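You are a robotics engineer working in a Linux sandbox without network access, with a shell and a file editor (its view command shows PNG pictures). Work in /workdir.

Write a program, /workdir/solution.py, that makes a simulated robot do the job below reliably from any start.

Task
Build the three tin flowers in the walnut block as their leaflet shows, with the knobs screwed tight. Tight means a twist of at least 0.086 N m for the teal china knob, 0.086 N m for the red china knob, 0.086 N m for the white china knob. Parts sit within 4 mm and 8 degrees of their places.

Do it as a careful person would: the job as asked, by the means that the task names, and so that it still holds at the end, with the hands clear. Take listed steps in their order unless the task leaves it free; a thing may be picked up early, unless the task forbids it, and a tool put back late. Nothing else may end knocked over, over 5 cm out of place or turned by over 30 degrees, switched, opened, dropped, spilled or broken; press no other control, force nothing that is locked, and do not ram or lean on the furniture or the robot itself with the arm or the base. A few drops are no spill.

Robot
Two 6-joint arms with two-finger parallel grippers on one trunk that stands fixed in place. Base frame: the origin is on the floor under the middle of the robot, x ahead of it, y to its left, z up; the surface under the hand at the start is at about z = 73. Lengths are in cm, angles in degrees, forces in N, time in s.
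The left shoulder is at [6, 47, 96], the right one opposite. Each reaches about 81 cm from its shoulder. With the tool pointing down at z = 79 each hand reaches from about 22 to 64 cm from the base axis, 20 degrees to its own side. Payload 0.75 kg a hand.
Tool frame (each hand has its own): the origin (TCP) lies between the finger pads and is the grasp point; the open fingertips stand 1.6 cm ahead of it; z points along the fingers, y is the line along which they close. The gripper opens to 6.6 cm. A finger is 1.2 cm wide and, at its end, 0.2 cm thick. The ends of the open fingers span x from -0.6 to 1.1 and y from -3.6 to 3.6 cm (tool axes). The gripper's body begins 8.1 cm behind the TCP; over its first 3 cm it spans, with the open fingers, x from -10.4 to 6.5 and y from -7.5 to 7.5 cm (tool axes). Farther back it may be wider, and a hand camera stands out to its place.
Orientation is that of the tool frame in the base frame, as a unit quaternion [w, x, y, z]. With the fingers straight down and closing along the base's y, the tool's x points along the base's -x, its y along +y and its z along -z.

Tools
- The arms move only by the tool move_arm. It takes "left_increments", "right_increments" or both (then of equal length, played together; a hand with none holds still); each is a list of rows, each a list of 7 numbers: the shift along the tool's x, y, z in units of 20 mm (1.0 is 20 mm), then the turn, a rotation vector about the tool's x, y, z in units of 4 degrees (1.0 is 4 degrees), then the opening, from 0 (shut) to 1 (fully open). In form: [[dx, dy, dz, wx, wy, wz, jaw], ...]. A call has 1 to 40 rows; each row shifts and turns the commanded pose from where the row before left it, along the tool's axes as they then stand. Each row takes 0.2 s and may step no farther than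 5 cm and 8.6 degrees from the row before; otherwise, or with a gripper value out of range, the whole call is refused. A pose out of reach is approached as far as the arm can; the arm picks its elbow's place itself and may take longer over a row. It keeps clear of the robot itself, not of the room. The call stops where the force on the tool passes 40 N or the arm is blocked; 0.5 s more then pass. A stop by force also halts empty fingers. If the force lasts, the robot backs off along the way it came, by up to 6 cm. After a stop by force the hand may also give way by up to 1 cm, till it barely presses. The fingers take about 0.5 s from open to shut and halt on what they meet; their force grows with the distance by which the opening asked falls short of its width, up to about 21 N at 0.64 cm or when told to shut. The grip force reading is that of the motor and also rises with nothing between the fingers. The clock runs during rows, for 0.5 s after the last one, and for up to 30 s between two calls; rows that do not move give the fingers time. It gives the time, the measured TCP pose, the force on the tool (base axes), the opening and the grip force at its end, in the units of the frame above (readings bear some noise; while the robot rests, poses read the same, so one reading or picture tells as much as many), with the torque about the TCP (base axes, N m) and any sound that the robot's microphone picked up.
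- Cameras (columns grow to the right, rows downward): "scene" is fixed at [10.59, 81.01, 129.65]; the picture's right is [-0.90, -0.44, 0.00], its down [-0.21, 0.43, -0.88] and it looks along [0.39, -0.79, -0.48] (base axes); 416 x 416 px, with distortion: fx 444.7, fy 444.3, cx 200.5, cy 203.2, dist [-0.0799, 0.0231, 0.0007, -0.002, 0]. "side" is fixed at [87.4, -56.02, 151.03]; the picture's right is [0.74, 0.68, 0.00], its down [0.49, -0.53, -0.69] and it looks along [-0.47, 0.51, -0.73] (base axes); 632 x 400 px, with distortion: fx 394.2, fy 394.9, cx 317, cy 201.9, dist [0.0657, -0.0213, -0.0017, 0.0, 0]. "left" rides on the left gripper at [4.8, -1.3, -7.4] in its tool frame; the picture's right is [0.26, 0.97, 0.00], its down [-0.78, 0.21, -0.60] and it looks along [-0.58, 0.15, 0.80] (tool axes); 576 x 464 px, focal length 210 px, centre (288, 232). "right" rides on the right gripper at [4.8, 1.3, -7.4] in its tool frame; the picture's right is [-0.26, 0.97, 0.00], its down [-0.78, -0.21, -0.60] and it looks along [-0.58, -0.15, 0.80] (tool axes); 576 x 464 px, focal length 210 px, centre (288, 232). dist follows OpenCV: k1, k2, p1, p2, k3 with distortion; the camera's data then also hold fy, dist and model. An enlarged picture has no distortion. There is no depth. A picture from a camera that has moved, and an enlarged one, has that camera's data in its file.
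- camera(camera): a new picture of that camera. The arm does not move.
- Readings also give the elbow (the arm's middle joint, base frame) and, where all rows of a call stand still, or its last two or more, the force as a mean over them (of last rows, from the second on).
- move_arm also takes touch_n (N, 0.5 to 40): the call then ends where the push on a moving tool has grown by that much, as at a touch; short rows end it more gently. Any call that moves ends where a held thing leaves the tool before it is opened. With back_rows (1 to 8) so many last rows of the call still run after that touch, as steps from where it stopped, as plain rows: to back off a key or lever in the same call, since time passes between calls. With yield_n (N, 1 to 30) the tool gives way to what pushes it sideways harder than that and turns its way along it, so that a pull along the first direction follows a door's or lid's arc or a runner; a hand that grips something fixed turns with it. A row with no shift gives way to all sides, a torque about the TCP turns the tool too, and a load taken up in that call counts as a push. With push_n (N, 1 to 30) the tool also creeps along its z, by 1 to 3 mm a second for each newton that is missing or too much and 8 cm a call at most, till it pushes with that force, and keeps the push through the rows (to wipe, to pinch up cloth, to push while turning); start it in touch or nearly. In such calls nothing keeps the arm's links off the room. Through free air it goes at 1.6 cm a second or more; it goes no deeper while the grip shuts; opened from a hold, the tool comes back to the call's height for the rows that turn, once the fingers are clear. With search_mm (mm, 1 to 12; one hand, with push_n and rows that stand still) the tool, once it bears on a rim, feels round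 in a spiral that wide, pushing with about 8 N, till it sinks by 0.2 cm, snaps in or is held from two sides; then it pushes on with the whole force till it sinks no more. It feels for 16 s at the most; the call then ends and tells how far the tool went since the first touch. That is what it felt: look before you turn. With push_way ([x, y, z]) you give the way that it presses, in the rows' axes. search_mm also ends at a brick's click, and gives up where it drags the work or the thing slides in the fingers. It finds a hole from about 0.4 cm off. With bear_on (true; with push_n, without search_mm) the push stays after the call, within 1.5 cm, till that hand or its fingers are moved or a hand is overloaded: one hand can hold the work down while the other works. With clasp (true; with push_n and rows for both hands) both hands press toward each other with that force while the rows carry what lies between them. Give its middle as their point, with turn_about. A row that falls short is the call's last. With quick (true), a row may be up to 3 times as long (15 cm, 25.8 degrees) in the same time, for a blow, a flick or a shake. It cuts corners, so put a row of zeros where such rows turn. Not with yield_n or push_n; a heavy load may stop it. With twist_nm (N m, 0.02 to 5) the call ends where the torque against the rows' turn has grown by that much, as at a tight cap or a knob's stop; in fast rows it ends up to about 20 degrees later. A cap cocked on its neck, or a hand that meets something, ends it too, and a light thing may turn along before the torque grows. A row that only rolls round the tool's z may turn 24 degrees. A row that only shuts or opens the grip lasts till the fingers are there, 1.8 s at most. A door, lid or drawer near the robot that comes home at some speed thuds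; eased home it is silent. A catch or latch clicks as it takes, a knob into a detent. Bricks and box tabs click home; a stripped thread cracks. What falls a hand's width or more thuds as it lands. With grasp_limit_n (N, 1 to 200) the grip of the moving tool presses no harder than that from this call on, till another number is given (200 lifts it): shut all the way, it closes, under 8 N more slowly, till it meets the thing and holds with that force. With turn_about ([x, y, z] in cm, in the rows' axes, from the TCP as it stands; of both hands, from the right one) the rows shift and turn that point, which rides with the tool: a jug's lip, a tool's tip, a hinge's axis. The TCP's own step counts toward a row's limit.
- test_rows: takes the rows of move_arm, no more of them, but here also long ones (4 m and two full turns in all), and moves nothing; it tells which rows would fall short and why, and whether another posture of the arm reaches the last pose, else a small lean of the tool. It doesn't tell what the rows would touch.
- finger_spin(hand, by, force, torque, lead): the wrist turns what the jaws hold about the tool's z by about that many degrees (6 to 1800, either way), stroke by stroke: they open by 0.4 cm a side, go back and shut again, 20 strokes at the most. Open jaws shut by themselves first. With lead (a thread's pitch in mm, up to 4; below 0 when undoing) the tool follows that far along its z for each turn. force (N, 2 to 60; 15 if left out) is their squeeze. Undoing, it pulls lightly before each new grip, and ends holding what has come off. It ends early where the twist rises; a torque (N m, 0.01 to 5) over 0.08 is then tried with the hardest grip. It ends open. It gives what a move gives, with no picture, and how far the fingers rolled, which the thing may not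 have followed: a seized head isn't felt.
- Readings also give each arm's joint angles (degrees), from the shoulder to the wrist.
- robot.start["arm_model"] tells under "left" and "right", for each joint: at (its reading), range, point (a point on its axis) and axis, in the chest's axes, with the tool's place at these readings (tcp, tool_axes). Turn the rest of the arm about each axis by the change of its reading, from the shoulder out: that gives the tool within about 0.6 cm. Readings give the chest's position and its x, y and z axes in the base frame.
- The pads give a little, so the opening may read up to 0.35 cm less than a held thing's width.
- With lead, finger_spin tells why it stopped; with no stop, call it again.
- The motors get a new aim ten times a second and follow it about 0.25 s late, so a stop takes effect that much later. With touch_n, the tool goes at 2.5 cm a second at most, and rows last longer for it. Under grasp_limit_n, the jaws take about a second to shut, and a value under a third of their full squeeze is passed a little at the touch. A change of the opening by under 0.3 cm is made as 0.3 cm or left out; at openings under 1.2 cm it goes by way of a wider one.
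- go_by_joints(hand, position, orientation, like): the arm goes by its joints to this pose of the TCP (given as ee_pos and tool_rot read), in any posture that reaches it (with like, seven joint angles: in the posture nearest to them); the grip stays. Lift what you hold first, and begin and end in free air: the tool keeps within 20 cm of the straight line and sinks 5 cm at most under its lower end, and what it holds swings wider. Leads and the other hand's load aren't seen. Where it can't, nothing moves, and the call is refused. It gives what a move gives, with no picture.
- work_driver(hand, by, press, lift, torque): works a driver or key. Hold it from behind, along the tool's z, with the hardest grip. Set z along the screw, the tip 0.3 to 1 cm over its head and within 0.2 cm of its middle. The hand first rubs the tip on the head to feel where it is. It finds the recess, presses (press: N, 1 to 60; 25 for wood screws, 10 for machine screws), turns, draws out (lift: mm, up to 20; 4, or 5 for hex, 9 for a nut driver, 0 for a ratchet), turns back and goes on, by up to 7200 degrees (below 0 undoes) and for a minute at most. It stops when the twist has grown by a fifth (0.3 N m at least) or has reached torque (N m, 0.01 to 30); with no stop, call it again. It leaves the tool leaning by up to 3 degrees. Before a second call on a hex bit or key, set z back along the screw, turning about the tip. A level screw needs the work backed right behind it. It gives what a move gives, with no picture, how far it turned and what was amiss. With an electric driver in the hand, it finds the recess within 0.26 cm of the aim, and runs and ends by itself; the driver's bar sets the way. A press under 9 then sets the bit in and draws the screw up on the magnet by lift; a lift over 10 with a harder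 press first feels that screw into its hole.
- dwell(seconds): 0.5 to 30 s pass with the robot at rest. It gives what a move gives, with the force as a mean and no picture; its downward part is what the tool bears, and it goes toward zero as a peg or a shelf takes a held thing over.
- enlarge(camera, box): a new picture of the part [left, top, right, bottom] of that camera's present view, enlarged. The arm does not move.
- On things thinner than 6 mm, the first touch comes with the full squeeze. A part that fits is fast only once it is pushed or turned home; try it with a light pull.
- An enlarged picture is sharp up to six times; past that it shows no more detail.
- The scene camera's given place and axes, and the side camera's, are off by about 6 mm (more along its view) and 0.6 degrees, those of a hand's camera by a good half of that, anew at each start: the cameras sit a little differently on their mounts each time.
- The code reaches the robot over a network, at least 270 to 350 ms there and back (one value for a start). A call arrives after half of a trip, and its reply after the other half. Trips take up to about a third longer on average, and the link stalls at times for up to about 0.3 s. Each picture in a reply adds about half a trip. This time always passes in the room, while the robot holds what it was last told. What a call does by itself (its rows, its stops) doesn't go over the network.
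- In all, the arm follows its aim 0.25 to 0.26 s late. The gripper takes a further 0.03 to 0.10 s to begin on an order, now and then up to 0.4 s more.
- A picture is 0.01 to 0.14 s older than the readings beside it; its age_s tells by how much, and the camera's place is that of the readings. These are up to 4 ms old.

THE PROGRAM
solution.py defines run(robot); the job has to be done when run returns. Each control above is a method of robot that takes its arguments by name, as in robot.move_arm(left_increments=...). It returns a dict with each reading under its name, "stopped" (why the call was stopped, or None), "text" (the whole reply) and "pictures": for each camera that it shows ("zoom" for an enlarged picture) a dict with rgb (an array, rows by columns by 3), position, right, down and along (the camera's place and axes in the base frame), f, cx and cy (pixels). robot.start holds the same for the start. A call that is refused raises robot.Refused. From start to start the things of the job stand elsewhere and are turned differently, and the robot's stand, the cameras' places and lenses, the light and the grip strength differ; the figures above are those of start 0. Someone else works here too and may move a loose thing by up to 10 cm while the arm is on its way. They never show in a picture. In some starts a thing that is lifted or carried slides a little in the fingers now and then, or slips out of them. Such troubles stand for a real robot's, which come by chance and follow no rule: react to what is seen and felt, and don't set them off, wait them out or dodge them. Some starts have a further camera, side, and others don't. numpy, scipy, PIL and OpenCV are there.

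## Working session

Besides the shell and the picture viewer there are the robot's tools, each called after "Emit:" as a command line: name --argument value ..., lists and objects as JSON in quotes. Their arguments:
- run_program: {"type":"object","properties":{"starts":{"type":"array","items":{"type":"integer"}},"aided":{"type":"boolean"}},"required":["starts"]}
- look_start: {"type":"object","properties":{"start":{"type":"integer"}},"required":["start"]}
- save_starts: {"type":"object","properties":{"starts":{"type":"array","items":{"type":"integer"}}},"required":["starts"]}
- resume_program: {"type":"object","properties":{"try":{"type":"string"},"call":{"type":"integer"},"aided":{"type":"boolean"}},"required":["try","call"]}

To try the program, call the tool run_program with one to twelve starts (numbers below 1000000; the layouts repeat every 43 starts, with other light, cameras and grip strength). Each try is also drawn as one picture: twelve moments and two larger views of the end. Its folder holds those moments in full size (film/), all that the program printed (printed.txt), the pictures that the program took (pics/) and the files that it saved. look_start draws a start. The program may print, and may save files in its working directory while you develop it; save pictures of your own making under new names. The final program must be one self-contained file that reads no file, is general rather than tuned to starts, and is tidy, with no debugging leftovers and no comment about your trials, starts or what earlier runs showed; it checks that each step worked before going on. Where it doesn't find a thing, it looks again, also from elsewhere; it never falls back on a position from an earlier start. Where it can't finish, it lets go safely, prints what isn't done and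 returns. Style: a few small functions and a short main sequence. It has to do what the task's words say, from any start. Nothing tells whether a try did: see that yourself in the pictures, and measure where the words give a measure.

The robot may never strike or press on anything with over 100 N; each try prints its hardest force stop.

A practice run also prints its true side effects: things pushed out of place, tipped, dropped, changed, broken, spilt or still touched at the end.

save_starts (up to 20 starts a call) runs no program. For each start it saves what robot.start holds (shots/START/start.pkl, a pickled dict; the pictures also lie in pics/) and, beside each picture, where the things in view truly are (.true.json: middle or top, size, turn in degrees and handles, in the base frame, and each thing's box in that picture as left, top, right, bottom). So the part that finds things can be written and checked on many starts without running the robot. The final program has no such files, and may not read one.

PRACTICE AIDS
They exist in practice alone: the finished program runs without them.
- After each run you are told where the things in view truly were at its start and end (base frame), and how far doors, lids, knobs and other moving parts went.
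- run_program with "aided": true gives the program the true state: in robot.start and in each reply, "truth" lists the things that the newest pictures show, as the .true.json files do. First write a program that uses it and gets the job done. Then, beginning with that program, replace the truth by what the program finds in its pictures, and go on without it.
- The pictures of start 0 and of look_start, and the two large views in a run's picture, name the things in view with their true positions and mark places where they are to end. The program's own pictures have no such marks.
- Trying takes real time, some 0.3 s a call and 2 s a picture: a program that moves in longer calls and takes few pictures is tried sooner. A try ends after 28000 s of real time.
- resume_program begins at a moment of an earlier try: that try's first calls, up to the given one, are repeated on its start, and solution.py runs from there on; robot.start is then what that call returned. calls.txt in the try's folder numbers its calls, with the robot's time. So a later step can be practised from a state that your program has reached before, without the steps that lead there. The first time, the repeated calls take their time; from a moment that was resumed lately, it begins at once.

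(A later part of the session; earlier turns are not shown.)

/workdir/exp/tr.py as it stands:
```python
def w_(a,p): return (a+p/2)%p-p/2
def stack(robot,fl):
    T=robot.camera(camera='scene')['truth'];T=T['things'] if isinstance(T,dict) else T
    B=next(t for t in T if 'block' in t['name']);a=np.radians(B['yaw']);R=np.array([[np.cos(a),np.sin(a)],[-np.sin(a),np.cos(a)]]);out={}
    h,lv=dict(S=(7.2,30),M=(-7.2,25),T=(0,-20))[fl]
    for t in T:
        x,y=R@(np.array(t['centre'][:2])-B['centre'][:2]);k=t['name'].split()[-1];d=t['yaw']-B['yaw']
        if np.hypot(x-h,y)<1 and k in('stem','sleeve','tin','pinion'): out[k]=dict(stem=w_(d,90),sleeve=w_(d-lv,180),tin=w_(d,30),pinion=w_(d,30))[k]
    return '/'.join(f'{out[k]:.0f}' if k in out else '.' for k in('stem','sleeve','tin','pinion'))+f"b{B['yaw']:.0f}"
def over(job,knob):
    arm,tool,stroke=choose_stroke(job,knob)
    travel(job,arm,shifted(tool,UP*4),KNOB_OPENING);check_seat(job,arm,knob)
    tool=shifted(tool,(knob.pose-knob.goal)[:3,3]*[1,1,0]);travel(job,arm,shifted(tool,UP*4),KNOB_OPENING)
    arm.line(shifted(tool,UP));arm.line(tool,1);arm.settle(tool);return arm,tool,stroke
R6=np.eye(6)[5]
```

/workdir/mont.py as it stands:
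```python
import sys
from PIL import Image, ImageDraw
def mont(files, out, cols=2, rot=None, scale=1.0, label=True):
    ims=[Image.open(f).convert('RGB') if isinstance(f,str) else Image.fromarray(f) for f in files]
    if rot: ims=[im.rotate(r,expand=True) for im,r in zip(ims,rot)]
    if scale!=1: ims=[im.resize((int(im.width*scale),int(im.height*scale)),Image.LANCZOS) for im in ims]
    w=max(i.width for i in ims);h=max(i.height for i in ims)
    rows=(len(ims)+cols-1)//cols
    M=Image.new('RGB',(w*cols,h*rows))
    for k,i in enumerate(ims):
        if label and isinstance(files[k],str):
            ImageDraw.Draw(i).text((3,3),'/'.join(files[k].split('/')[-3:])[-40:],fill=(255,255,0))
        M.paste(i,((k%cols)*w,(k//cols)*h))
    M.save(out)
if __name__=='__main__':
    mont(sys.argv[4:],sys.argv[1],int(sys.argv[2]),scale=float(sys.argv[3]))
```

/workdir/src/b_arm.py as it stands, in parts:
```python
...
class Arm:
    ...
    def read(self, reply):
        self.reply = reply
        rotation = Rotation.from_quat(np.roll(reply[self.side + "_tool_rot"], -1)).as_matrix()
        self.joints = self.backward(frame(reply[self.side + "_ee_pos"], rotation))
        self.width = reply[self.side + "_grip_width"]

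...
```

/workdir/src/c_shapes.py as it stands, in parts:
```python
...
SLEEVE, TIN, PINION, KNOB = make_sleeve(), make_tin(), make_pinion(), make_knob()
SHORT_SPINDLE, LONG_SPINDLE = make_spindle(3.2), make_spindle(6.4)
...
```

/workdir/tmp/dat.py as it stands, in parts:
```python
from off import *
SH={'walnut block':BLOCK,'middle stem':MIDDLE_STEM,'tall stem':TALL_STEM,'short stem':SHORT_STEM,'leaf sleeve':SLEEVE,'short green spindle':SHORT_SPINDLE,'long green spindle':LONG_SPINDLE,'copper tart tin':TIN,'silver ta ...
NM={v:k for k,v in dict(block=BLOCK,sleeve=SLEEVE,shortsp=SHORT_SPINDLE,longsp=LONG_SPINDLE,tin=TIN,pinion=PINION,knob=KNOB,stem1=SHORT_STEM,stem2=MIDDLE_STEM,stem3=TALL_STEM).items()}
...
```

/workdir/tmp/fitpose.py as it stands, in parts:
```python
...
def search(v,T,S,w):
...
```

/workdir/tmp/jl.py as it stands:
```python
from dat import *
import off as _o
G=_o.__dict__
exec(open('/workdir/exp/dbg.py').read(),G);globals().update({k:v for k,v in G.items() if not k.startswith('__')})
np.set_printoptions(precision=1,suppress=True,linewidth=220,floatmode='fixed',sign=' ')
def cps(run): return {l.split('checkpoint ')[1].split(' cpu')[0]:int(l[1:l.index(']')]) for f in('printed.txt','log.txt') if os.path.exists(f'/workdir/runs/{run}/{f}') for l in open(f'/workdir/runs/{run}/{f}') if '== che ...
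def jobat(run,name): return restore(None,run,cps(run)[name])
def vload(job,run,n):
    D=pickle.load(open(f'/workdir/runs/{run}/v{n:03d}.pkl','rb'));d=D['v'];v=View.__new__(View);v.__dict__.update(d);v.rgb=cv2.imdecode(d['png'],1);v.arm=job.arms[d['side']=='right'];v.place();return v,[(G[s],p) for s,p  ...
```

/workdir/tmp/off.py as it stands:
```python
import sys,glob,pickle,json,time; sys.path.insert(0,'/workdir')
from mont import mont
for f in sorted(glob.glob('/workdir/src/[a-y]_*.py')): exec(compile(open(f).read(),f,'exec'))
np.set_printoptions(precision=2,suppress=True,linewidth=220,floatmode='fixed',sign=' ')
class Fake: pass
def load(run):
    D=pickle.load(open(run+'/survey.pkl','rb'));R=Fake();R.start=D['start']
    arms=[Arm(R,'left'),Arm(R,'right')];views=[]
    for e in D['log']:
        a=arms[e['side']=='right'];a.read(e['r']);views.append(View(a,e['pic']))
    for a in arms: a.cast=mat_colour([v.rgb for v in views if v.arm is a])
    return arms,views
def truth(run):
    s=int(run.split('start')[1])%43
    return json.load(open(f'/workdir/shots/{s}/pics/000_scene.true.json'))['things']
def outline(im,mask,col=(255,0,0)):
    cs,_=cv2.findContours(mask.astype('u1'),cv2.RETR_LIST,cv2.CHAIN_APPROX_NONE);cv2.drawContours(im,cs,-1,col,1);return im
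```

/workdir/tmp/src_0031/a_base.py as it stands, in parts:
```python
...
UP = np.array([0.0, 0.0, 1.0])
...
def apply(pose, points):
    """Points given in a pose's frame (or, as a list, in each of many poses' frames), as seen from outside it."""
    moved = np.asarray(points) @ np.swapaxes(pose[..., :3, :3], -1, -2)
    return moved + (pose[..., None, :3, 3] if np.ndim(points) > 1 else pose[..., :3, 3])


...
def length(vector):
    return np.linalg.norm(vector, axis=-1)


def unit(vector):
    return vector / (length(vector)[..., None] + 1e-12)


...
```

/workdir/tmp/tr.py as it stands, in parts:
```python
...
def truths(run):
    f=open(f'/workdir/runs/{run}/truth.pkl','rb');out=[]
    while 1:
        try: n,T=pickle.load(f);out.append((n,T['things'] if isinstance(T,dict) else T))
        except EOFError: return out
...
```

```bash
cd /workdir/runs; grep -n "" 027_start0/log.txt | sed -n '/checkpoint tall stem/,$p' | cut -c1-210 | head -120 | cut -d: -f2-
```

```text
[270] == checkpoint tall stem cpu 60 t 533.2 
[270] fetch short flower's leaf sleeve ((left True 3.31) (right True inf) (left False 5.31) (left False 3.64)) (1.23 0.00) 
[270] fetch middle flower's leaf sleeve ((left True 4.85) (right True inf) (left False 5.31) (left False 3.64)) (1.23 0.00) 
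[270] fetch tall flower's leaf sleeve ((left True 4.85) (right True inf) (left False 5.31) (left False 3.65)) (1.23 0.00) 
[270] pick short flower's leaf sleeve left [ 8.43 36.41  0.  ] tilt 0.04 lean 37.50 az 225 
[272]    seen 0.78 d[-0.01 -0.05  0.  ] r[ 0.  -0.   0.5]  #33
[275]    at [-0.03  0.05 -0.04] 
[277]    width 1.49 
[279]    refit short flower's leaf sleeve 0.78 d[-0.01 -0.02 -0.03] r[ 0.1 -0.1  0.1]  #34
[279]    seat 1.19 release 0.00 heading -8.79 
[281]    refit short flower's leaf sleeve 0.79 d[0.07 0.02 0.06] r[-0.1  0.1  0.2]  #35
[281]    refit short stem 0.78 d[-0.02 -0.   -0.  ] r[-0.2  0.1  0. ]  #36
[286]    engage [0.05 0.01 0.44] [-0.07  0.02 -0.99] (-2.80 11.10 -2.40) 1.49 
[287]    home [ 0.03 -0.01  0.28] (-2.70 10.10 1.20) 1.49 [-73.2   56.32  52.35  37.41  59.81 -80.43] 
[290]    sits short flower's leaf sleeve 0.80 (-0.05 3.60)  #37
[290] adjust short flower's leaf sleeve (2.23 0.00) 
[293]    sits short flower's leaf sleeve 0.83 (-0.07 3.36)  #38
[296]    at [0.03 0.05 0.05] 
[298]    width 1.49 
[299]    home [-0.06  0.03  0.02] (1.50 1.90 -0.40) 1.49 [ 53.38  32.26  90.56   2.04  54.79 -72.94] 
[302]    sits short flower's leaf sleeve 0.80 (-0.08 0.29)  #39
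[302] == checkpoint short flower's leaf sleeve cpu 69 t 608.1 
[302] fetch middle flower's leaf sleeve ((left True 0.09) (right True inf)) (0.05 0.59) 
[302] fetch tall flower's leaf sleeve ((left True 0.10) (right True inf)) (0.05 0.59) 
[302] pick middle flower's leaf sleeve left [-14.78  24.62   0.01] tilt 0.05 lean 7.50 az 180 
[305]    seen 0.76 d[-0.   -0.02 -0.  ] r[ 0.  -0.  -0.3]  #40
[309]    at [ 0.02  0.02 -0.04] 
[311]    width 1.49 
[313]    refit middle flower's leaf sleeve 0.78 d[-0.05  0.06 -0.  ] r[-0.1 -0.   0.1]  #41
[313]    seat 0.05 release 0.00 heading -58.71 
[315]    refit middle flower's leaf sleeve 0.78 d[-0.01  0.09 -0.02] r[-0.1  0.1 -0.1]  #42
[315]    refit middle stem 0.70 d[-0.01 -0.02 -0.  ] r[0.  0.2 0. ]  #43
[322]    engage [0.06 0.01 0.51] [-0.09  0.14 -0.7 ] (-5.20 7.30 -4.20) 1.49 
[323]    home [-0.03 -0.06  0.11] (7.20 -11.10 1.30) 1.49 [-55.52  35.29  85.21  -2.87  51.99   4.17] 
[326]    sits middle flower's leaf sleeve 0.75 (0.06 0.15)  #44
[326] == checkpoint middle flower's leaf sleeve cpu 72 t 662.2 
[326] fetch tall flower's leaf sleeve ((left True 2.68) (right True inf)) (0.82 0.80) 
[326] pick tall flower's leaf sleeve left [-5.18 30.42 -0.01] tilt 0.08 lean -7.50 az 0 
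[328]    seen 0.75 d[ 0.01 -0.01  0.  ] r[-0.  -0.   0.1]  #45
[330]    at [ 0.02 -0.02 -0.16] 
[332]    width 1.49 
[334]    refit tall flower's leaf sleeve 0.78 d[ 0.04  0.04 -0.01] r[-0.1  0.1  0.1]  #46
[334]    seat 3.10 release 1.41 heading 76.37 
[336]    refit tall flower's leaf sleeve 0.75 d[ 0.04  0.01 -0.03] r[-0.1  0.7  0.1]  #47
[336]    refit tall stem 0.73 d[ 0.01 -0.   -0.  ] r[0.1 0.1 0. ]  #48
[343]    engage [0.   0.12 0.35] [-0.05  0.13 -0.9 ] (5.60 -8.50 -0.70) 1.49 
[344]    home [ 0.   -0.05  0.31] (-3.20 4.50 -1.90) 1.49 [ -57.45   46.99   59.82   -7.89   68.35 -131.32] 
[347]    sits tall flower's leaf sleeve 0.78 (-0.02 1.00)  #49
[347] == checkpoint tall flower's leaf sleeve cpu 75 t 705.5 
[347] fetch middle flower's spindle ((left True 4.60) (right True inf) (left False 6.67) (left False 7.09)) (0.00 0.05) 
[347] pick middle flower's spindle left [15.2  40.1  -0.26] tilt 90.21 lean -52.50 az 120 
[349]    seen 0.87 d[-0.03  0.12  0.1 ] r[ 0.   0.  13.5]  #50
[354]    at [-0.02 -0.02 -0.02] 
[356]    width 1.78 
[358]    refit middle flower's spindle 0.85 d[-0.01 -0.01 -0.  ] r[-0.3  0.8  0.6]  #51
[358]    seat 2.23 release 0.00 heading 89.60 
[360]    refit middle flower's spindle 0.90 d[ 0.    0.08 -0.09] r[-0.2 -0.2 -0. ]  #52
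[360]    refit middle stem 0.77 d[-0.01  0.    0.  ] r[ 0.1  1.  -0. ]  #53
[363]    engage [ 0.01 -0.    0.31] [ 0.06 -0.37 -0.15] (7.20 -7.10 1.30) 1.78 
[366]    refit middle flower's spindle 0.56 d[ 0.   -0.06  0.08] r[ 0.2 -0.6 -0.4]  #54
[366]    refit middle stem 0.75 d[-0.01 -0.    0.  ] r[ 0.   0.1 -0. ]  #55
[372]    engage [0.   0.   0.48] [ 0.11 -0.25 -0.02] (2.60 -3.70 3.00) 1.78 
[375]    refit middle flower's spindle 0.50 d[ 0.04 -0.04  0.06] r[ 0.4 -1.5 -1. ]  #56
[375]    refit middle stem 0.75 d[-0. -0. -0.] r[-0.1 -0.  -0. ]  #57
[382]    engage [ 0.03 -0.03  0.54] [ 0.07 -0.07 -0.66] (8.00 -4.70 -2.10) 1.78 
[383]    home [ 0.41 -0.77  2.48] (-5.60 4.90 14.20) 0.45 [-42.16  24.58 114.24 -95.67  34.79 -54.56] 
[386]    sits middle flower's spindle 0.41 False  #58
[390]    sits middle flower's spindle 0.28 False  #59 #60
[390] TROUBLE the middle flower's spindle is not on its seat ((left [ -61.52   48.26   46.76    1.22   89.   -136.38] 6.61)) 
[528] surveyed block [-9.89 -2.57 -0.  ] -88.73 missing (middle flower's spindle) tilted ((tall flower's spindle 90) (brass tin 36)) 
[534]    gleam (-0.23 0.26) 
[534]    gleam () 
[534] examine tall flower's spindle True 89.87 d[ 6.4   0.13 -0.  ] r[-140.4 -112.6    0.5]  #61 #62 #63
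[541] examine brass tin True 35.73 d[ 0.04  0.02 -0.02] r[ -0.1   0.2 -90.2]  #64 #65 #66
[541] TROUBLE the middle flower's spindle is not in sight ((right [  19.02   58.15   39.74   -3.74   70.94 -144.85] 6.61)) 
[652] surveyed block [-9.9  -2.56 -0.  ] -88.72 missing (middle flower's spindle) tilted ((tall flower's spindle 90) (brass tin 36)) 
[658]    gleam () 
[658]    gleam (-0.57 0.42) 
[658] examine tall flower's spindle True 89.91 d[ 6.4   0.11 -0.02] r[-133.9  119.6    0.1]  #67 #68 #69
[665] examine brass tin True 35.60 d[ 0.02 -0.01 -0.04] r[-0.1  0.1 90.1]  #70 #71 #72
[665] TROUBLE the middle flower's spindle is not in sight ((right [ 19.67  59.23  38.38   6.5   70.68 153.54] 6.61)) 
[795] surveyed block [-9.88 -2.57 -0.  ] -88.71 missing (middle flower's spindle) tilted ((tall flower's spindle 90) (brass tin 36)) 
[801]    gleam (-0.39 0.32) 
[801]    gleam () 
[801] examine tall flower's spindle True 89.95 d[ 0.03 -0.01 -0.04] r[  -0.1   -0.  -119.2]  #73 #74 #75
[808] examine brass tin True 35.73 d[ 0.05  0.01 -0.02] r[-0.2  0.3 -0.1]  #76 #77 #78
[808] TROUBLE the middle flower's spindle is not in sight ((right [  18.61   57.46   40.32   -7.14   74.93 -114.77] 6.61)) 
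[945] surveyed block [-9.88 -2.58 -0.  ] -88.61 missing (middle flower's spindle) tilted ((tall flower's spindle 90) (brass tin 36)) 
[951]    gleam (-0.03 0.34) 
[951]    gleam () 
[951] examine tall flower's spindle True 89.96 d[-6.4  -0.15 -0.01] r[ -76.8 -162.7   -0.3]  #79 #80 #81
[958] examine brass tin True 35.63 d[ 0.05 -0.02 -0.04] r[ -0.1   0.3 -60. ]  #82 #83 #84
[958] TROUBLE the middle flower's spindle is not in sight ((right [ 20.19  57.84  40.31  10.27  73.03 123.33] 6.61)) 
[959] == checkpoint end cpu 197 t 1826.5 
```

```bash
cd /workdir/runs/027_start0; python ../../mont.py ../../tmp/m.png 3 0.72 v052.jpg v053.jpg v054.jpg v056.jpg v057.jpg v058.jpg; cd ../../tmp; python tr.py S 027_start0;python tr.py T 027_start0; python - <<'EOF'
from tr import *
for n,T in truths('027_start0'):
    if 355<n<392:
        for t in T:
            if 'short green' in t['name'] or 'middle stem' in t['name']: print(n,t['name'],t['centre'],t['yaw'],t['tilt'])
EOF
```

```text
027_start0
[2]   .   .   .   . |[217]   0   .   .   . |[290]   0   9   .   . |[302]   0   6   .   . |[313]  -1  13   .   . |
027_start0
[2]   .   .   .   . |[270]   1   .   .   . |[347]   1   6   .   . |
358 middle stem [33.9, 4.7, 81.3] -179.0 0
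358 short green spindle [59.0, 41.6, 76.7] 2.0 90
360 middle stem [33.9, 4.7, 81.3] -179.0 0
360 short green spindle [34.0, 14.3, 91.9] -148.0 1
366 middle stem [33.9, 4.6, 81.3] -179.0 0
366 short green spindle [33.9, 14.0, 91.8] -151.0 21
375 middle stem [33.9, 4.6, 81.3] -179.0 0
375 short green spindle [33.7, 14.4, 92.1] -155.0 40
386 middle stem [33.9, 4.7, 81.3] -179.0 0
386 short green spindle [-27.3, 25.2, 1.0] -110.0 90
388 middle stem [33.9, 4.7, 81.3] -179.0 0
388 short green spindle [-27.3, 25.2, 1.0] -110.0 90
390 middle stem [33.9, 4.7, 81.3] -179.0 0
390 short green spindle [-27.3, 25.2, 1.0] -110.0 90
```

View /workdir/tmp/m.png

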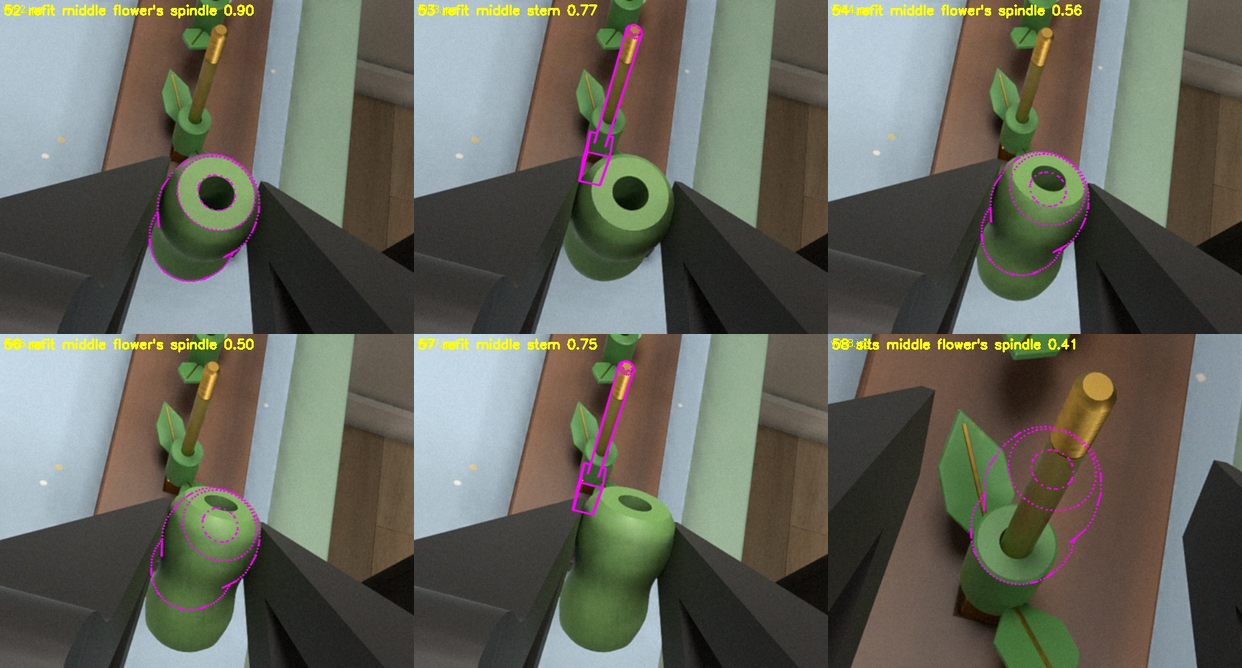

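```bash
cd /workdir/tmp; cat > en.py <<'EOF'
import re,sys,glob,numpy as np,collections
rows=[]
for run in sys.argv[1:]:
    L=open(f'/workdir/runs/{run}/log.txt').read().split('\n');k=0
    for i,l in enumerate(L):
        m=re.search(r'pick (.*) (left|right) \[.*tilt (\S+) lean (\S+)',l)
        if m: name,arm,tilt,lean=m[1].split()[-1],m[2],float(m[3]),float(m[4]);full=m[1];k=0
        m=re.search(r'seat (\S+) release (\S+) heading (\S+)',l)
        if m: cost,hd=float(m[1]),float(m[3])
        if ' engage ' in l:
            ok=' home ' in L[i+1];k+=1
            v=[np.array(x.split(),float) for x in re.findall(r'\[([-\d. ]+)\]',l)[1:3]]
            rows.append((run,full,name,arm,tilt,lean,cost,hd,k,ok,v,L[i-2],L[i-1],L[i+1]))
c=collections.defaultdict(lambda:[0,0])
for r in rows:
    if r[8]==1:
        for key in(r[2],'lean>=22' if abs(r[5])>=22 else 'lean<22','cost>1' if r[6]>1 else 'cost<1',r[3]): c[key][0]+=1;c[key][1]+=not r[9]
print(dict(c))
for r in rows:
    if not r[9] or r[8]>1: print(r[0][4:],r[1][:24],r[3],r[5],r[6],r[7],'#',r[8],r[9],r[10][0],r[10][1],'|',re.sub(r'.*? (\d\.\d\d d)',r'\1',r[11])[:50],'|',re.sub(r'.*? (\d\.\d\d d)',r'\1',r[12])[:50])
ok=np.array([np.r_[r[10][0],r[10][1]] for r in rows if r[9]]);print(np.percentile(np.hypot(ok[:,3],ok[:,4]),[50,75,90,97]),np.percentile(ok[:,5],[3,10,50,90,97]),np.percentile(ok[:,2],[3,10,50,90,97]))
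EOF
python en.py $(cd ../runs; ls -d 027*) | cut -c1-250
```

```text
{'stem': [30, 6], 'lean<22': [141, 16], 'cost<1': [118, 16], 'left': [73, 12], 'sleeve': [31, 4], 'lean>=22': [22, 5], 'cost>1': [45, 5], 'spindle': [19, 2], 'right': [90, 9], 'tin': [27, 3], 'pinion': [28, 2], 'knob': [28, 4]}
start0 tall stem left -7.5 0.04 -179.36 # 1 False [0.07 0.12 0.51] [ 0.15 -0.11 -0.19] | 0.70 d[ 0.02 -0.02 -0.01] r[-0.  -0.1 -0.5]  #28 | 0.89 d[ 0.01  0.02 -0.  ] r[-0.  0. -0.]  #29
start0 tall stem left -7.5 0.04 -179.36 # 2 True [-0.02  0.01  0.45] [-0.07  0.07 -1.2 ] | 0.70 d[-0.06  0.03  0.  ] r[0.  0.3 1.2]  #30 | 0.87 d[-0.01  0.01 -0.  ] r[-0.  0. -0.]  #31
start0 middle flower's spindle left -52.5 2.23 89.6 # 1 False [ 0.01 -0.    0.31] [ 0.06 -0.37 -0.15] | 0.90 d[ 0.    0.08 -0.09] r[-0.2 -0.2 -0. ]  #52 | 0.77 d[-0.01  0.    0.  ] r[ 0.1  1.  -0. ]  #53
start0 middle flower's spindle left -52.5 2.23 89.6 # 2 False [0.   0.   0.48] [ 0.11 -0.25 -0.02] | 0.56 d[ 0.   -0.06  0.08] r[ 0.2 -0.6 -0.4]  #54 | 0.75 d[-0.01 -0.    0.  ] r[ 0.   0.1 -0. ]  #55
start0 middle flower's spindle left -52.5 2.23 89.6 # 3 True [ 0.03 -0.03  0.54] [ 0.07 -0.07 -0.66] | 0.50 d[ 0.04 -0.04  0.06] r[ 0.4 -1.5 -1. ]  #56 | 0.75 d[-0. -0. -0.] r[-0.1 -0.  -0. ]  #57
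start12 tall flower's leaf sleev left 52.5 2.21 -0.19 # 1 False [ 0.   -0.06  0.55] [ 0.26 -0.3  -0.02] | 0.73 d[-0.02  0.01 -0.04] r[-0.1  0.3 -0.3]  #41 | 0.85 d[-0.  0.  0.] r[-0.8 -0.1 -0. ]  #42
start12 tall flower's leaf sleev left 52.5 2.21 -0.19 # 2 False [ 0.03 -0.02  0.5 ] [ 0.28 -0.25  0.01] | 0.73 d[0.01 0.03 0.03] r[-0.2 -0.1  0.1]  #43 | 0.86 d[-0.    0.01  0.  ] r[-0.4 -0.1 -0. ]  #44
start12 tall flower's leaf sleev left 52.5 2.21 -0.19 # 3 False [ 0.01 -0.03  0.64] [ 0.28 -0.23 -0.01] | 0.73 d[-0.    0.01 -0.01] r[-0.2  0.2 -0.3]  #45 | 0.86 d[-0.  0. -0.] r[-0.2  0.  -0. ]  #46
start12 tall flower's leaf sleev left 52.5 2.21 -0.19 # 4 False [-0.04  0.02  0.47] [ 0.23 -0.27  0.  ] | 0.74 d[ 0.02 -0.02  0.01] r[-0.2  0.3 -0.5]  #47 | 0.84 d[ 0.   -0.01 -0.  ] r[-0.2  0.1 -0. ]  #48
start14 tall stem left 0.0 0.15 -178.22 # 1 False [-0.07 -0.2   1.07] [ 0.32 -0.09 -0.03] | 0.78 d[-0.02  0.02 -0.01] r[-0.2 -0.2  0.5]  #25 | 0.88 d[ 0.02 -0.01 -0.  ] r[0. 0. 0.]  #26
start14 tall stem left 0.0 0.15 -178.22 # 2 True [ 0.05 -0.01  0.66] [-0.06  0.11 -1.42] | 0.78 d[-0.16  0.02  0.01] r[-0.2 -0.5 -0.2]  #27 | 0.87 d[-0.02 -0.02  0.  ] r[ 0. -0.  0.]  #28
start14 copper tin right -7.5 0.05 -83.68 # 1 False [0.   0.09 0.78] [0.11 0.45 0.09] | 0.81 d[ 0.11  0.03 -0.02] r[ 0.3  0.1 -6.7]  #64 | 0.83 d[-0.  0.  0.] r[-0.1  0.6  0. ]  #65
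start14 copper tin right -7.5 0.05 -83.68 # 2 True [-0.04 -0.    0.68] [-0.07 -0.06 -0.71] | 0.82 d[-0.02  0.01 -0.01] r[-0.2 -0.2 -0.4]  #66 | 0.75 d[ 0. -0.  0.] r[ 0.  -0.1  0. ]  #67
start19 tall stem left -7.5 0.05 60.88 # 1 False [0.05 0.02 0.59] [ 0.14 -0.21  0.09] | 0.71 d[ 0.04 -0.02 -0.01] r[ 0.1 -0.  -0. ]  #24 | 0.88 d[-0.03 -0.03 -0.  ] r[-0. -0.  0.]  #25
start19 tall stem left -7.5 0.05 60.88 # 2 True [-0.05  0.04  0.54] [-0.07  0.11 -0.9 ] | 0.73 d[-0.07  0.15  0.  ] r[-0.3  0.6  0.1]  #26 | 0.86 d[0.01 0.02 0.  ] r[-0.   0.  -0.1]  #27
start19 teal knob right -7.5 0.07 -59.14 # 1 False [-0.03 -0.01  0.48] [-0.11  0.11 -0.22] | 0.84 d[-0.03 -0.05 -0.01] r[-0.  -0.   0.3]  #98 | 0.75 d[ 0.  0. -0.] r[ 0.1  0.1 -0. ]  #99
start19 teal knob right -7.5 0.03 -149.41 # 1 False [-0.01 -0.02  0.35] [ 0.15  0.2  -0.03] | 0.78 d[-0.03 -0.03 -0.01] r[-0.   0.  -0.2]  #108 | 0.38 d[ 0. -0. -0.] r[-0.1 -0.1  0. ]  #109
start19 teal knob right -7.5 0.03 -149.41 # 2 False [-0.01  0.01  0.28] [-0.03 -0.02 -0.03] | 0.79 d[-0.03 -0.01  0.01] r[-0.1 -0.2 -0.1]  #110 | 0.39 d[-0. -0. -0.] r[-0.1 -0.2 -0. ]  #111
start19 teal knob right -7.5 0.03 -149.41 # 3 False [ 0.   -0.01  0.36] [ 0.13  0.27 -0.04] | 0.78 d[0.   0.03 0.  ] r[-0.   0.  -0.1]  #112 | 0.36 d[ 0. -0. -0.] r[-0.2 -0.  -0. ]  #113
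start19 teal knob right -7.5 0.03 -149.41 # 4 False [0.01 0.02 0.36] [ 0.1   0.24 -0.06] | 0.75 d[ 0.02  0.01 -0.01] r[-0.   0.1 -0. ]  #114 | 0.42 d[ 0. -0.  0.] r[ 0.1 -0.  -0. ]  #115
start2 tall stem left 0.0 0.13 178.92 # 1 False [-0.03  0.12  0.54] [ 0.07 -0.22 -0.1 ] | 0.74 d[-0.16 -0.19  0.02] r[ 0.4 -0.5  2.6]  #22 | 0.87 d[ 0.04  0.01 -0.  ] r[0. 0. 0.]  #23
start2 tall stem left 0.0 0.13 178.92 # 2 True [-0.01 -0.    0.65] [ 0.05 -0.11 -0.74] | 0.77 d[-0.08  0.09  0.01] r[-0.4 -0.1  1.8]  #24 | 0.87 d[-0.03  0.01 -0.  ] r[ 0.  0. -0.]  #25
start2 tall flower's leaf sleev left -7.5 2.53 60.59 # 1 False [ 0.01 -0.    0.67] [ 0.09 -0.19 -0.26] | 0.76 d[ 0.   -0.03 -0.  ] r[-0.1  0.1  0.1]  #39 | 0.75 d[-0.   -0.01 -0.  ] r[0. 0. 0.]  #40
start2 tall flower's leaf sleev left -7.5 2.53 60.59 # 2 True [0.03 0.03 0.6 ] [ 0.05  0.04 -0.45] | 0.77 d[0.01 0.01 0.  ] r[-0.   0.  -0.1]  #41 | 0.75 d[-0.01  0.01  0.  ] r[-0.3  0.5 -0. ]  #42
start2 copper tin right -7.5 0.16 170.32 # 1 False [-0.   -0.03  0.56] [-0.    0.   -0.41] | 0.87 d[-0.07  0.17  0.  ] r[0.4 0.1 0.1]  #61 | 0.81 d[ 0.  0. -0.] r[ 0.1  0.3 -0. ]  #62
start2 copper tin right -7.5 0.16 170.32 # 2 True [ 0.   -0.11  0.29] [-0.    0.   -0.97] | 0.84 d[-0.    0.03  0.07] r[-0.3  0.6 -0.1]  #63 | 0.80 d[ 0.  0. -0.] r[-0.   0.2  0. ]  #64
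start20 middle flower's spindle left -22.5 0.44 149.61 # 1 False [-0.08  0.01  0.53] [-0.08 -0.09 -0.37] | 0.84 d[0.03 0.03 0.02] r[-0.3  0.3  0.4]  #47 | 0.69 d[0.02 0.01 0.  ] r[0.2 0.5 0. ]  #48
start20 middle flower's spindle left -22.5 0.44 149.61 # 2 True [-0.02 -0.05  0.7 ] [-0.11  0.24 -1.16] | 0.85 d[-0.03  0.03  0.  ] r[-0.2 -0.2 -0.1]  #49 | 0.71 d[ 0.01  0.01 -0.  ] r[-0.2  0.  -0. ]  #50
start4 short stem left -15.0 0.35 133.64 # 1 False [ 0.06 -0.11  0.8 ] [ 0.13 -0.18 -0.13] | 0.74 d[-0.07  0.06 -0.  ] r[-0.5 -0.1 -0.9]  #16 | 0.81 d[-0.05  0.04 -0.  ] r[0.  0.  0.2]  #17
start4 short stem left -15.0 0.35 133.64 # 2 True [0.02 0.02 0.68] [-0.02 -0.01 -0.9 ] | 0.79 d[-0.09  0.12 -0.01] r[-1.3 -1.1  0.3]  #18 | 0.78 d[ 0.02  0.02 -0.  ] r[0.  0.  0.1]  #19
start6 tall flower's pinion right -22.5 3.17 -165.39 # 1 False [0.03 0.02 0.5 ] [ 0.15  0.13 -0.18] | 0.44 d[-0.04  0.06 -0.02] r[-1.5 -1.1  0.1]  #96 | 0.78 d[ 0. -0. -0.] r[ 0.2 -0.   0. ]  #97
start6 tall flower's pinion right -22.5 3.17 -165.39 # 2 False [0.04 0.01 0.35] [ 0.02  0.03 -0.38] | 0.45 d[ 0.03 -0.02  0.  ] r[-0.  -0.  -0.1]  #98 | 0.77 d[-0.  0. -0.] r[ 0.2  0.  -0. ]  #99
start6 red knob right 22.5 0.43 60.79 # 1 False [-0.08 -0.1   0.6 ] [ 0.08  0.12 -0.1 ] | 0.81 d[0.05 0.06 0.07] r[-0.2  0.1  0.1]  #123 | 0.71 d[ 0.  0. -0.] r[-0.   0.3  0. ]  #124
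start6 red knob right 22.5 0.43 60.79 # 2 True [-0.02  0.05  0.44] [-0.02  0.03 -0.62] | 0.85 d[-0.05 -0.1  -0.05] r[ 0.1  0.1 -0.1]  #125 | 0.70 d[ 0. -0. -0.] r[ 0. -0.  0.]  #126
start8 middle flower's leaf sle left 7.5 0.05 -59.86 # 1 False [0.02 0.01 0.53] [ 0.15 -0.12 -0.34] | 0.80 d[0.02 0.01 0.  ] r[-0.   0.1 -0. ]  #35 | 0.65 d[ 0.08  0.03 -0.  ] r[ 0.3  0.1 -0. ]  #36
start8 middle flower's leaf sle left 7.5 0.05 -59.86 # 2 True [0.   0.04 0.44] [ 0.08 -0.05 -0.69] | 0.78 d[-0.03 -0.   -0.03] r[-0.2  0.3  0. ]  #37 | 0.67 d[ 0. -0.  0.] r[-0.3  0.2  0. ]  #38
start8 middle flower's pinion right 15.0 1.95 105.15 # 1 False [-0.05  0.    0.55] [ 0.09  0.07 -0.16] | 0.75 d[0.06 0.07 0.05] r[-0.2  0.1  0.2]  #81 | 0.82 d[ 0. -0. -0.] r[0.1 0.1 0. ]  #82
start8 middle flower's pinion right 15.0 1.95 105.15 # 2 False [-0.04  0.01  0.72] [ 0.02  0.09 -0.27] | 0.75 d[-0.01 -0.09 -0.05] r[ 0.  -0.1 -0.2]  #83 | 0.81 d[ 0. -0. -0.] r[ 0.  -0.1 -0. ]  #84
start8 middle flower's pinion right 15.0 1.95 105.15 # 3 True [0.01 0.04 0.71] [ 0.   -0.05 -0.7 ] | 0.75 d[0.03 0.08 0.01] r[-0.2  0.   0.1]  #85 | 0.83 d[ 0. -0.  0.] r[ 0.  -0.1 -0. ]  #86
start9 tall stem left -7.5 0.04 75.56 # 1 False [ 0.11 -0.14  0.58] [ 0.2  -0.53 -0.06] | 0.72 d[ 0.06  0.04 -0.01] r[ 0.2  0.2 -0.4]  #28 | 0.84 d[-0.06  0.02 -0.  ] r[ 0.  -0.  -0.1]  #29
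start9 tall stem left -7.5 0.04 75.56 # 2 True [0.   0.02 0.38] [ 0.05 -0.   -0.98] | 0.73 d[ 0.03  0.2  -0.  ] r[ 0.1  0.9 -0.4]  #30 | 0.85 d[ 0.01  0.01 -0.  ] r[ 0. -0. -0.]  #31
start9 middle flower's leaf sle left 7.5 0.05 -59.07 # 1 False [-0.03  0.04  0.42] [ 0.15 -0.24  0.01] | 0.81 d[ 0.05 -0.09  0.02] r[-0.1  0.2 -0.1]  #42 | 0.66 d[ 0.02  0.   -0.  ] r[-0.2  0.  -0. ]  #43
start9 middle flower's leaf sle left 7.5 0.05 -59.07 # 2 True [-0.05 -0.02  0.65] [ 0.11 -0.17 -0.63] | 0.81 d[-0.07  0.12 -0.04] r[-0.1 -0.   0. ]  #44 | 0.67 d[ 0.02  0.03 -0.  ] r[ 0.3 -0.2 -0. ]  #45
start9 copper tin right -7.5 0.24 -174.34 # 1 False [-0.1  -0.21  0.11] [0.12 0.21 0.2 ] | 0.83 d[0.03 0.   0.01] r[ 0.  -0.1 -0.1]  #69 | 0.73 d[-0. -0.  0.] r[-0.7 -0.  -0. ]  #70
start9 copper tin right -7.5 0.24 -174.34 # 2 False [-0.04 -0.07  0.25] [ 0.04  0.14 -0.11] | 0.83 d[-0.01 -0.06  0.01] r[ 0.   0.2 -0. ]  #71 | 0.72 d[-0. -0. -0.] r[-0.1  0.  -0. ]  #72
start9 copper tin right -7.5 0.24 -174.34 # 3 True [0.06 0.02 0.79] [-0.06 -0.16 -0.99] | 0.83 d[-0.02  0.    0.01] r[-0.  -0.1 -0. ]  #73 | 0.70 d[ 0. -0.  0.] r[ 0.2 -0.1 -0. ]  #74
start9 white knob right 0.0 0.0 -59.67 # 1 False [ 0.05 -0.01  0.36] [ 0.21  0.22 -0.16] | 0.75 d[ 0.1   0.02 -0.02] r[-0.   0.   0.2]  #98 | 0.79 d[0. 0. 0.] r[ 0.  -0.3  0. ]  #99
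start9 white knob right 0.0 0.0 -59.67 # 2 True [-0.02 -0.01  0.37] [ 0.08  0.11 -0.54] | 0.81 d[ 0.03 -0.03  0.01] r[0.2 0.  0.1]  #100 | 0.81 d[ 0. -0.  0.] r[-0.   0.3 -0. ]  #101
[0.09219544 0.13038405 0.18617169 0.21505553] [-1.2052 -1.002  -0.75   -0.49   -0.4074] [0.2744 0.36   0.5    0.68   0.7604]
```

```bash
cd /workdir/tmp; cat > en2.py <<'EOF'
from jl import *
from tr import truths
import re
np.set_printoptions(precision=2,suppress=True,linewidth=220,floatmode='fixed',sign=' ')
rows=[]
for run in sys.argv[1:]:
    L=open(f'/workdir/runs/{run}/log.txt').read().split('\n');TT=dict(truths(run))
    for i,l in enumerate(L):
        if ' engage ' in l and 'stem' in L[i-1]:
            n=int(L[i-1][1:L[i-1].index(']')]);a,b=[pickle.load(open(f"/workdir/runs/{run}/v{int(x.split('#')[1]):03d}.pkl",'rb')) for x in L[i-2:i]]
            (s,P),(s2,Q)=a['fits'][0],b['fits'][0];T=TT[n]
            key=dict(SLEEVE='sleeve',TIN='tin',PINION='pinion',KNOB='knob',SHORT_SPINDLE='short green',LONG_SPINDLE='long green')[s]
            st=[t for t in T if t['name']==s2.lower().replace('_',' ')]
            if not st: continue
            st=st[0];e=apply(P,G[s].middle)-apply(Q,G[s2].middle)
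            c=[np.array(t['centre'])-st['centre'] for t in T if key in t['name']]
            if not c: continue
            d=min(c,key=lambda d:length(d-e))
            if length(d-e)>1: continue
            tip=apply(Q,UP*G[s2].height)-apply(Q,G[s2].middle);foot=P[:3,3]-apply(P,G[s].middle)
            f=-unit(a['tool'][:3,0]*[1,1,0]);R=np.array([f,np.cross(UP,f),UP]);lean=np.degrees(np.arcsin(-a['tool'][2,0]))
            rows.append((run,s,lean,R@(e-d),R@(e-d+(foot-tip)*[1,1,0]),' home ' in L[i+1],a['v']['side'],st['tilt']))
for s in sorted({r[1] for r in rows}):
    for lo,hi in((-60,-10),(-10,10),(10,25),(25,60)):
        x=np.array([np.r_[r[3],r[4][:2]] for r in rows if r[1]==s and lo<=r[2]<hi and r[7]==0])
        if len(x): print(s,lo,hi,len(x),x.mean(0),x.std(0))
for r in rows:
    if not r[5]: print(r[0],r[1],round(r[2]),r[3],r[4][:2],r[6],r[7])
EOF
OMP_NUM_THREADS=1 python en2.py $(cd ../runs; ls -d 027*)
```

```text
KNOB -60 -10 1 [ 0.01  0.11 -0.12  0.00  0.09] [ 0.00  0.00  0.00  0.00  0.00]
KNOB -10 10 10 [ 0.13 -0.04 -0.03  0.22 -0.10] [ 0.08  0.05  0.06  0.20  0.12]
KNOB 10 25 2 [ 0.04  0.30  0.01 -0.13  0.69] [ 0.12  0.36  0.01  0.21  0.71]
KNOB 25 60 1 [-0.05 -0.07  0.04 -0.09 -0.03] [ 0.00  0.00  0.00  0.00  0.00]
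LONG_SPINDLE -60 -10 3 [-0.04 -0.01 -0.08 -0.02  0.03] [ 0.01  0.02  0.21  0.01  0.03]
LONG_SPINDLE -10 10 6 [-0.01 -0.06  0.03  0.00 -0.03] [ 0.03  0.05  0.05  0.04  0.05]
PINION -60 -10 3 [ 0.02  0.09  0.27  0.00  0.03] [ 0.06  0.03  0.02  0.08  0.04]
PINION -10 10 21 [-0.00 -0.01  0.01 -0.01  0.00] [ 0.04  0.04  0.06  0.05  0.04]
PINION 10 25 6 [ 0.01  0.01 -0.03  0.02 -0.01] [ 0.04  0.04  0.06  0.04  0.03]
PINION 25 60 1 [-0.06 -0.12  0.10 -0.10 -0.05] [ 0.00  0.00  0.00  0.00  0.00]
SHORT_SPINDLE -60 -10 7 [-0.13 -0.01  0.07 -0.08 -0.01] [ 0.16  0.03  0.08  0.13  0.06]
SHORT_SPINDLE -10 10 5 [-0.04 -0.01  0.10 -0.04 -0.02] [ 0.02  0.06  0.05  0.02  0.06]
SHORT_SPINDLE 25 60 1 [-0.09 -0.03  0.03 -0.15 -0.05] [ 0.00  0.00  0.00  0.00  0.00]
SLEEVE -60 -10 6 [ 0.04 -0.00 -0.04  0.01  0.01] [ 0.03  0.03  0.03  0.04  0.03]
SLEEVE -10 10 20 [ 0.02 -0.01 -0.04  0.02 -0.00] [ 0.04  0.04  0.06  0.04  0.04]
SLEEVE 25 60 10 [-0.01  0.00 -0.01 -0.10 -0.01] [ 0.09  0.04  0.06  0.20  0.03]
TIN -60 -10 1 [ 0.06  0.07  0.01  0.07  0.05] [ 0.00  0.00  0.00  0.00  0.00]
TIN -10 10 29 [ 0.02 -0.00  0.03  0.01 -0.01] [ 0.04  0.06  0.07  0.04  0.05]
TIN 10 25 1 [ 0.06 -0.03  0.06  0.01 -0.02] [ 0.00  0.00  0.00  0.00  0.00]
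027_start0 SHORT_SPINDLE -52 [ 0.09 -0.05  0.22] [ 0.20 -0.08] left 0
027_start0 SHORT_SPINDLE -51 [-0.25 -0.03  0.14] [-0.09 -0.07] left 0
027_start12 SLEEVE 51 [-0.06  0.05 -0.04] [-0.21  0.02] left 0
027_start12 SLEEVE 51 [-0.10 -0.00  0.00] [-0.31 -0.04] left 0
027_start12 SLEEVE 51 [-0.10  0.02 -0.06] [-0.34 -0.01] left 0
027_start12 SLEEVE 51 [-0.17  0.03 -0.03] [-0.44  0.02] left 0
027_start14 TIN -8 [ 0.02  0.05  0.12] [-0.07  0.04] right 0
027_start19 KNOB -7 [ 0.12 -0.03 -0.01] [ 0.10  0.01] right 0
027_start19 KNOB -6 [ 0.18 -0.16 -0.03] [ 0.41 -0.32] right 0
027_start19 KNOB -5 [ 0.16 -0.06  0.03] [ 0.41 -0.21] right 0
027_start19 KNOB -6 [ 0.23 -0.07 -0.06] [ 0.48 -0.22] right 0
027_start19 KNOB -5 [ 0.25 -0.08 -0.08] [ 0.51 -0.22] right 0
027_start2 SLEEVE -7 [ 0.01 -0.02 -0.00] [-0.00 -0.02] left 0
027_start2 TIN -8 [ 0.04  0.03  0.00] [ 0.02 -0.02] right 0
027_start20 SHORT_SPINDLE -22 [-0.12 -0.03  0.02] [-0.12  0.02] left 0
027_start6 PINION -22 [-0.06  0.12  0.31] [-0.09  0.03] right 0
027_start6 PINION -23 [ 0.06  0.05  0.25] [-0.01 -0.02] right 0
027_start8 SLEEVE 8 [ 0.10  0.02 -0.15] [ 0.12  0.03] left 0
027_start8 PINION 15 [ 0.06  0.01 -0.14] [ 0.07 -0.04] right 0
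027_start8 PINION 15 [ 0.02 -0.00 -0.03] [ 0.02 -0.05] right 0
027_start9 SLEEVE 8 [-0.00 -0.04 -0.01] [-0.01 -0.06] left 0
027_start9 TIN -8 [ 0.03  0.03  0.07] [ 0.04 -0.00] right 0
027_start9 TIN -7 [ 0.04  0.03  0.07] [ 0.08  0.01] right 0
```

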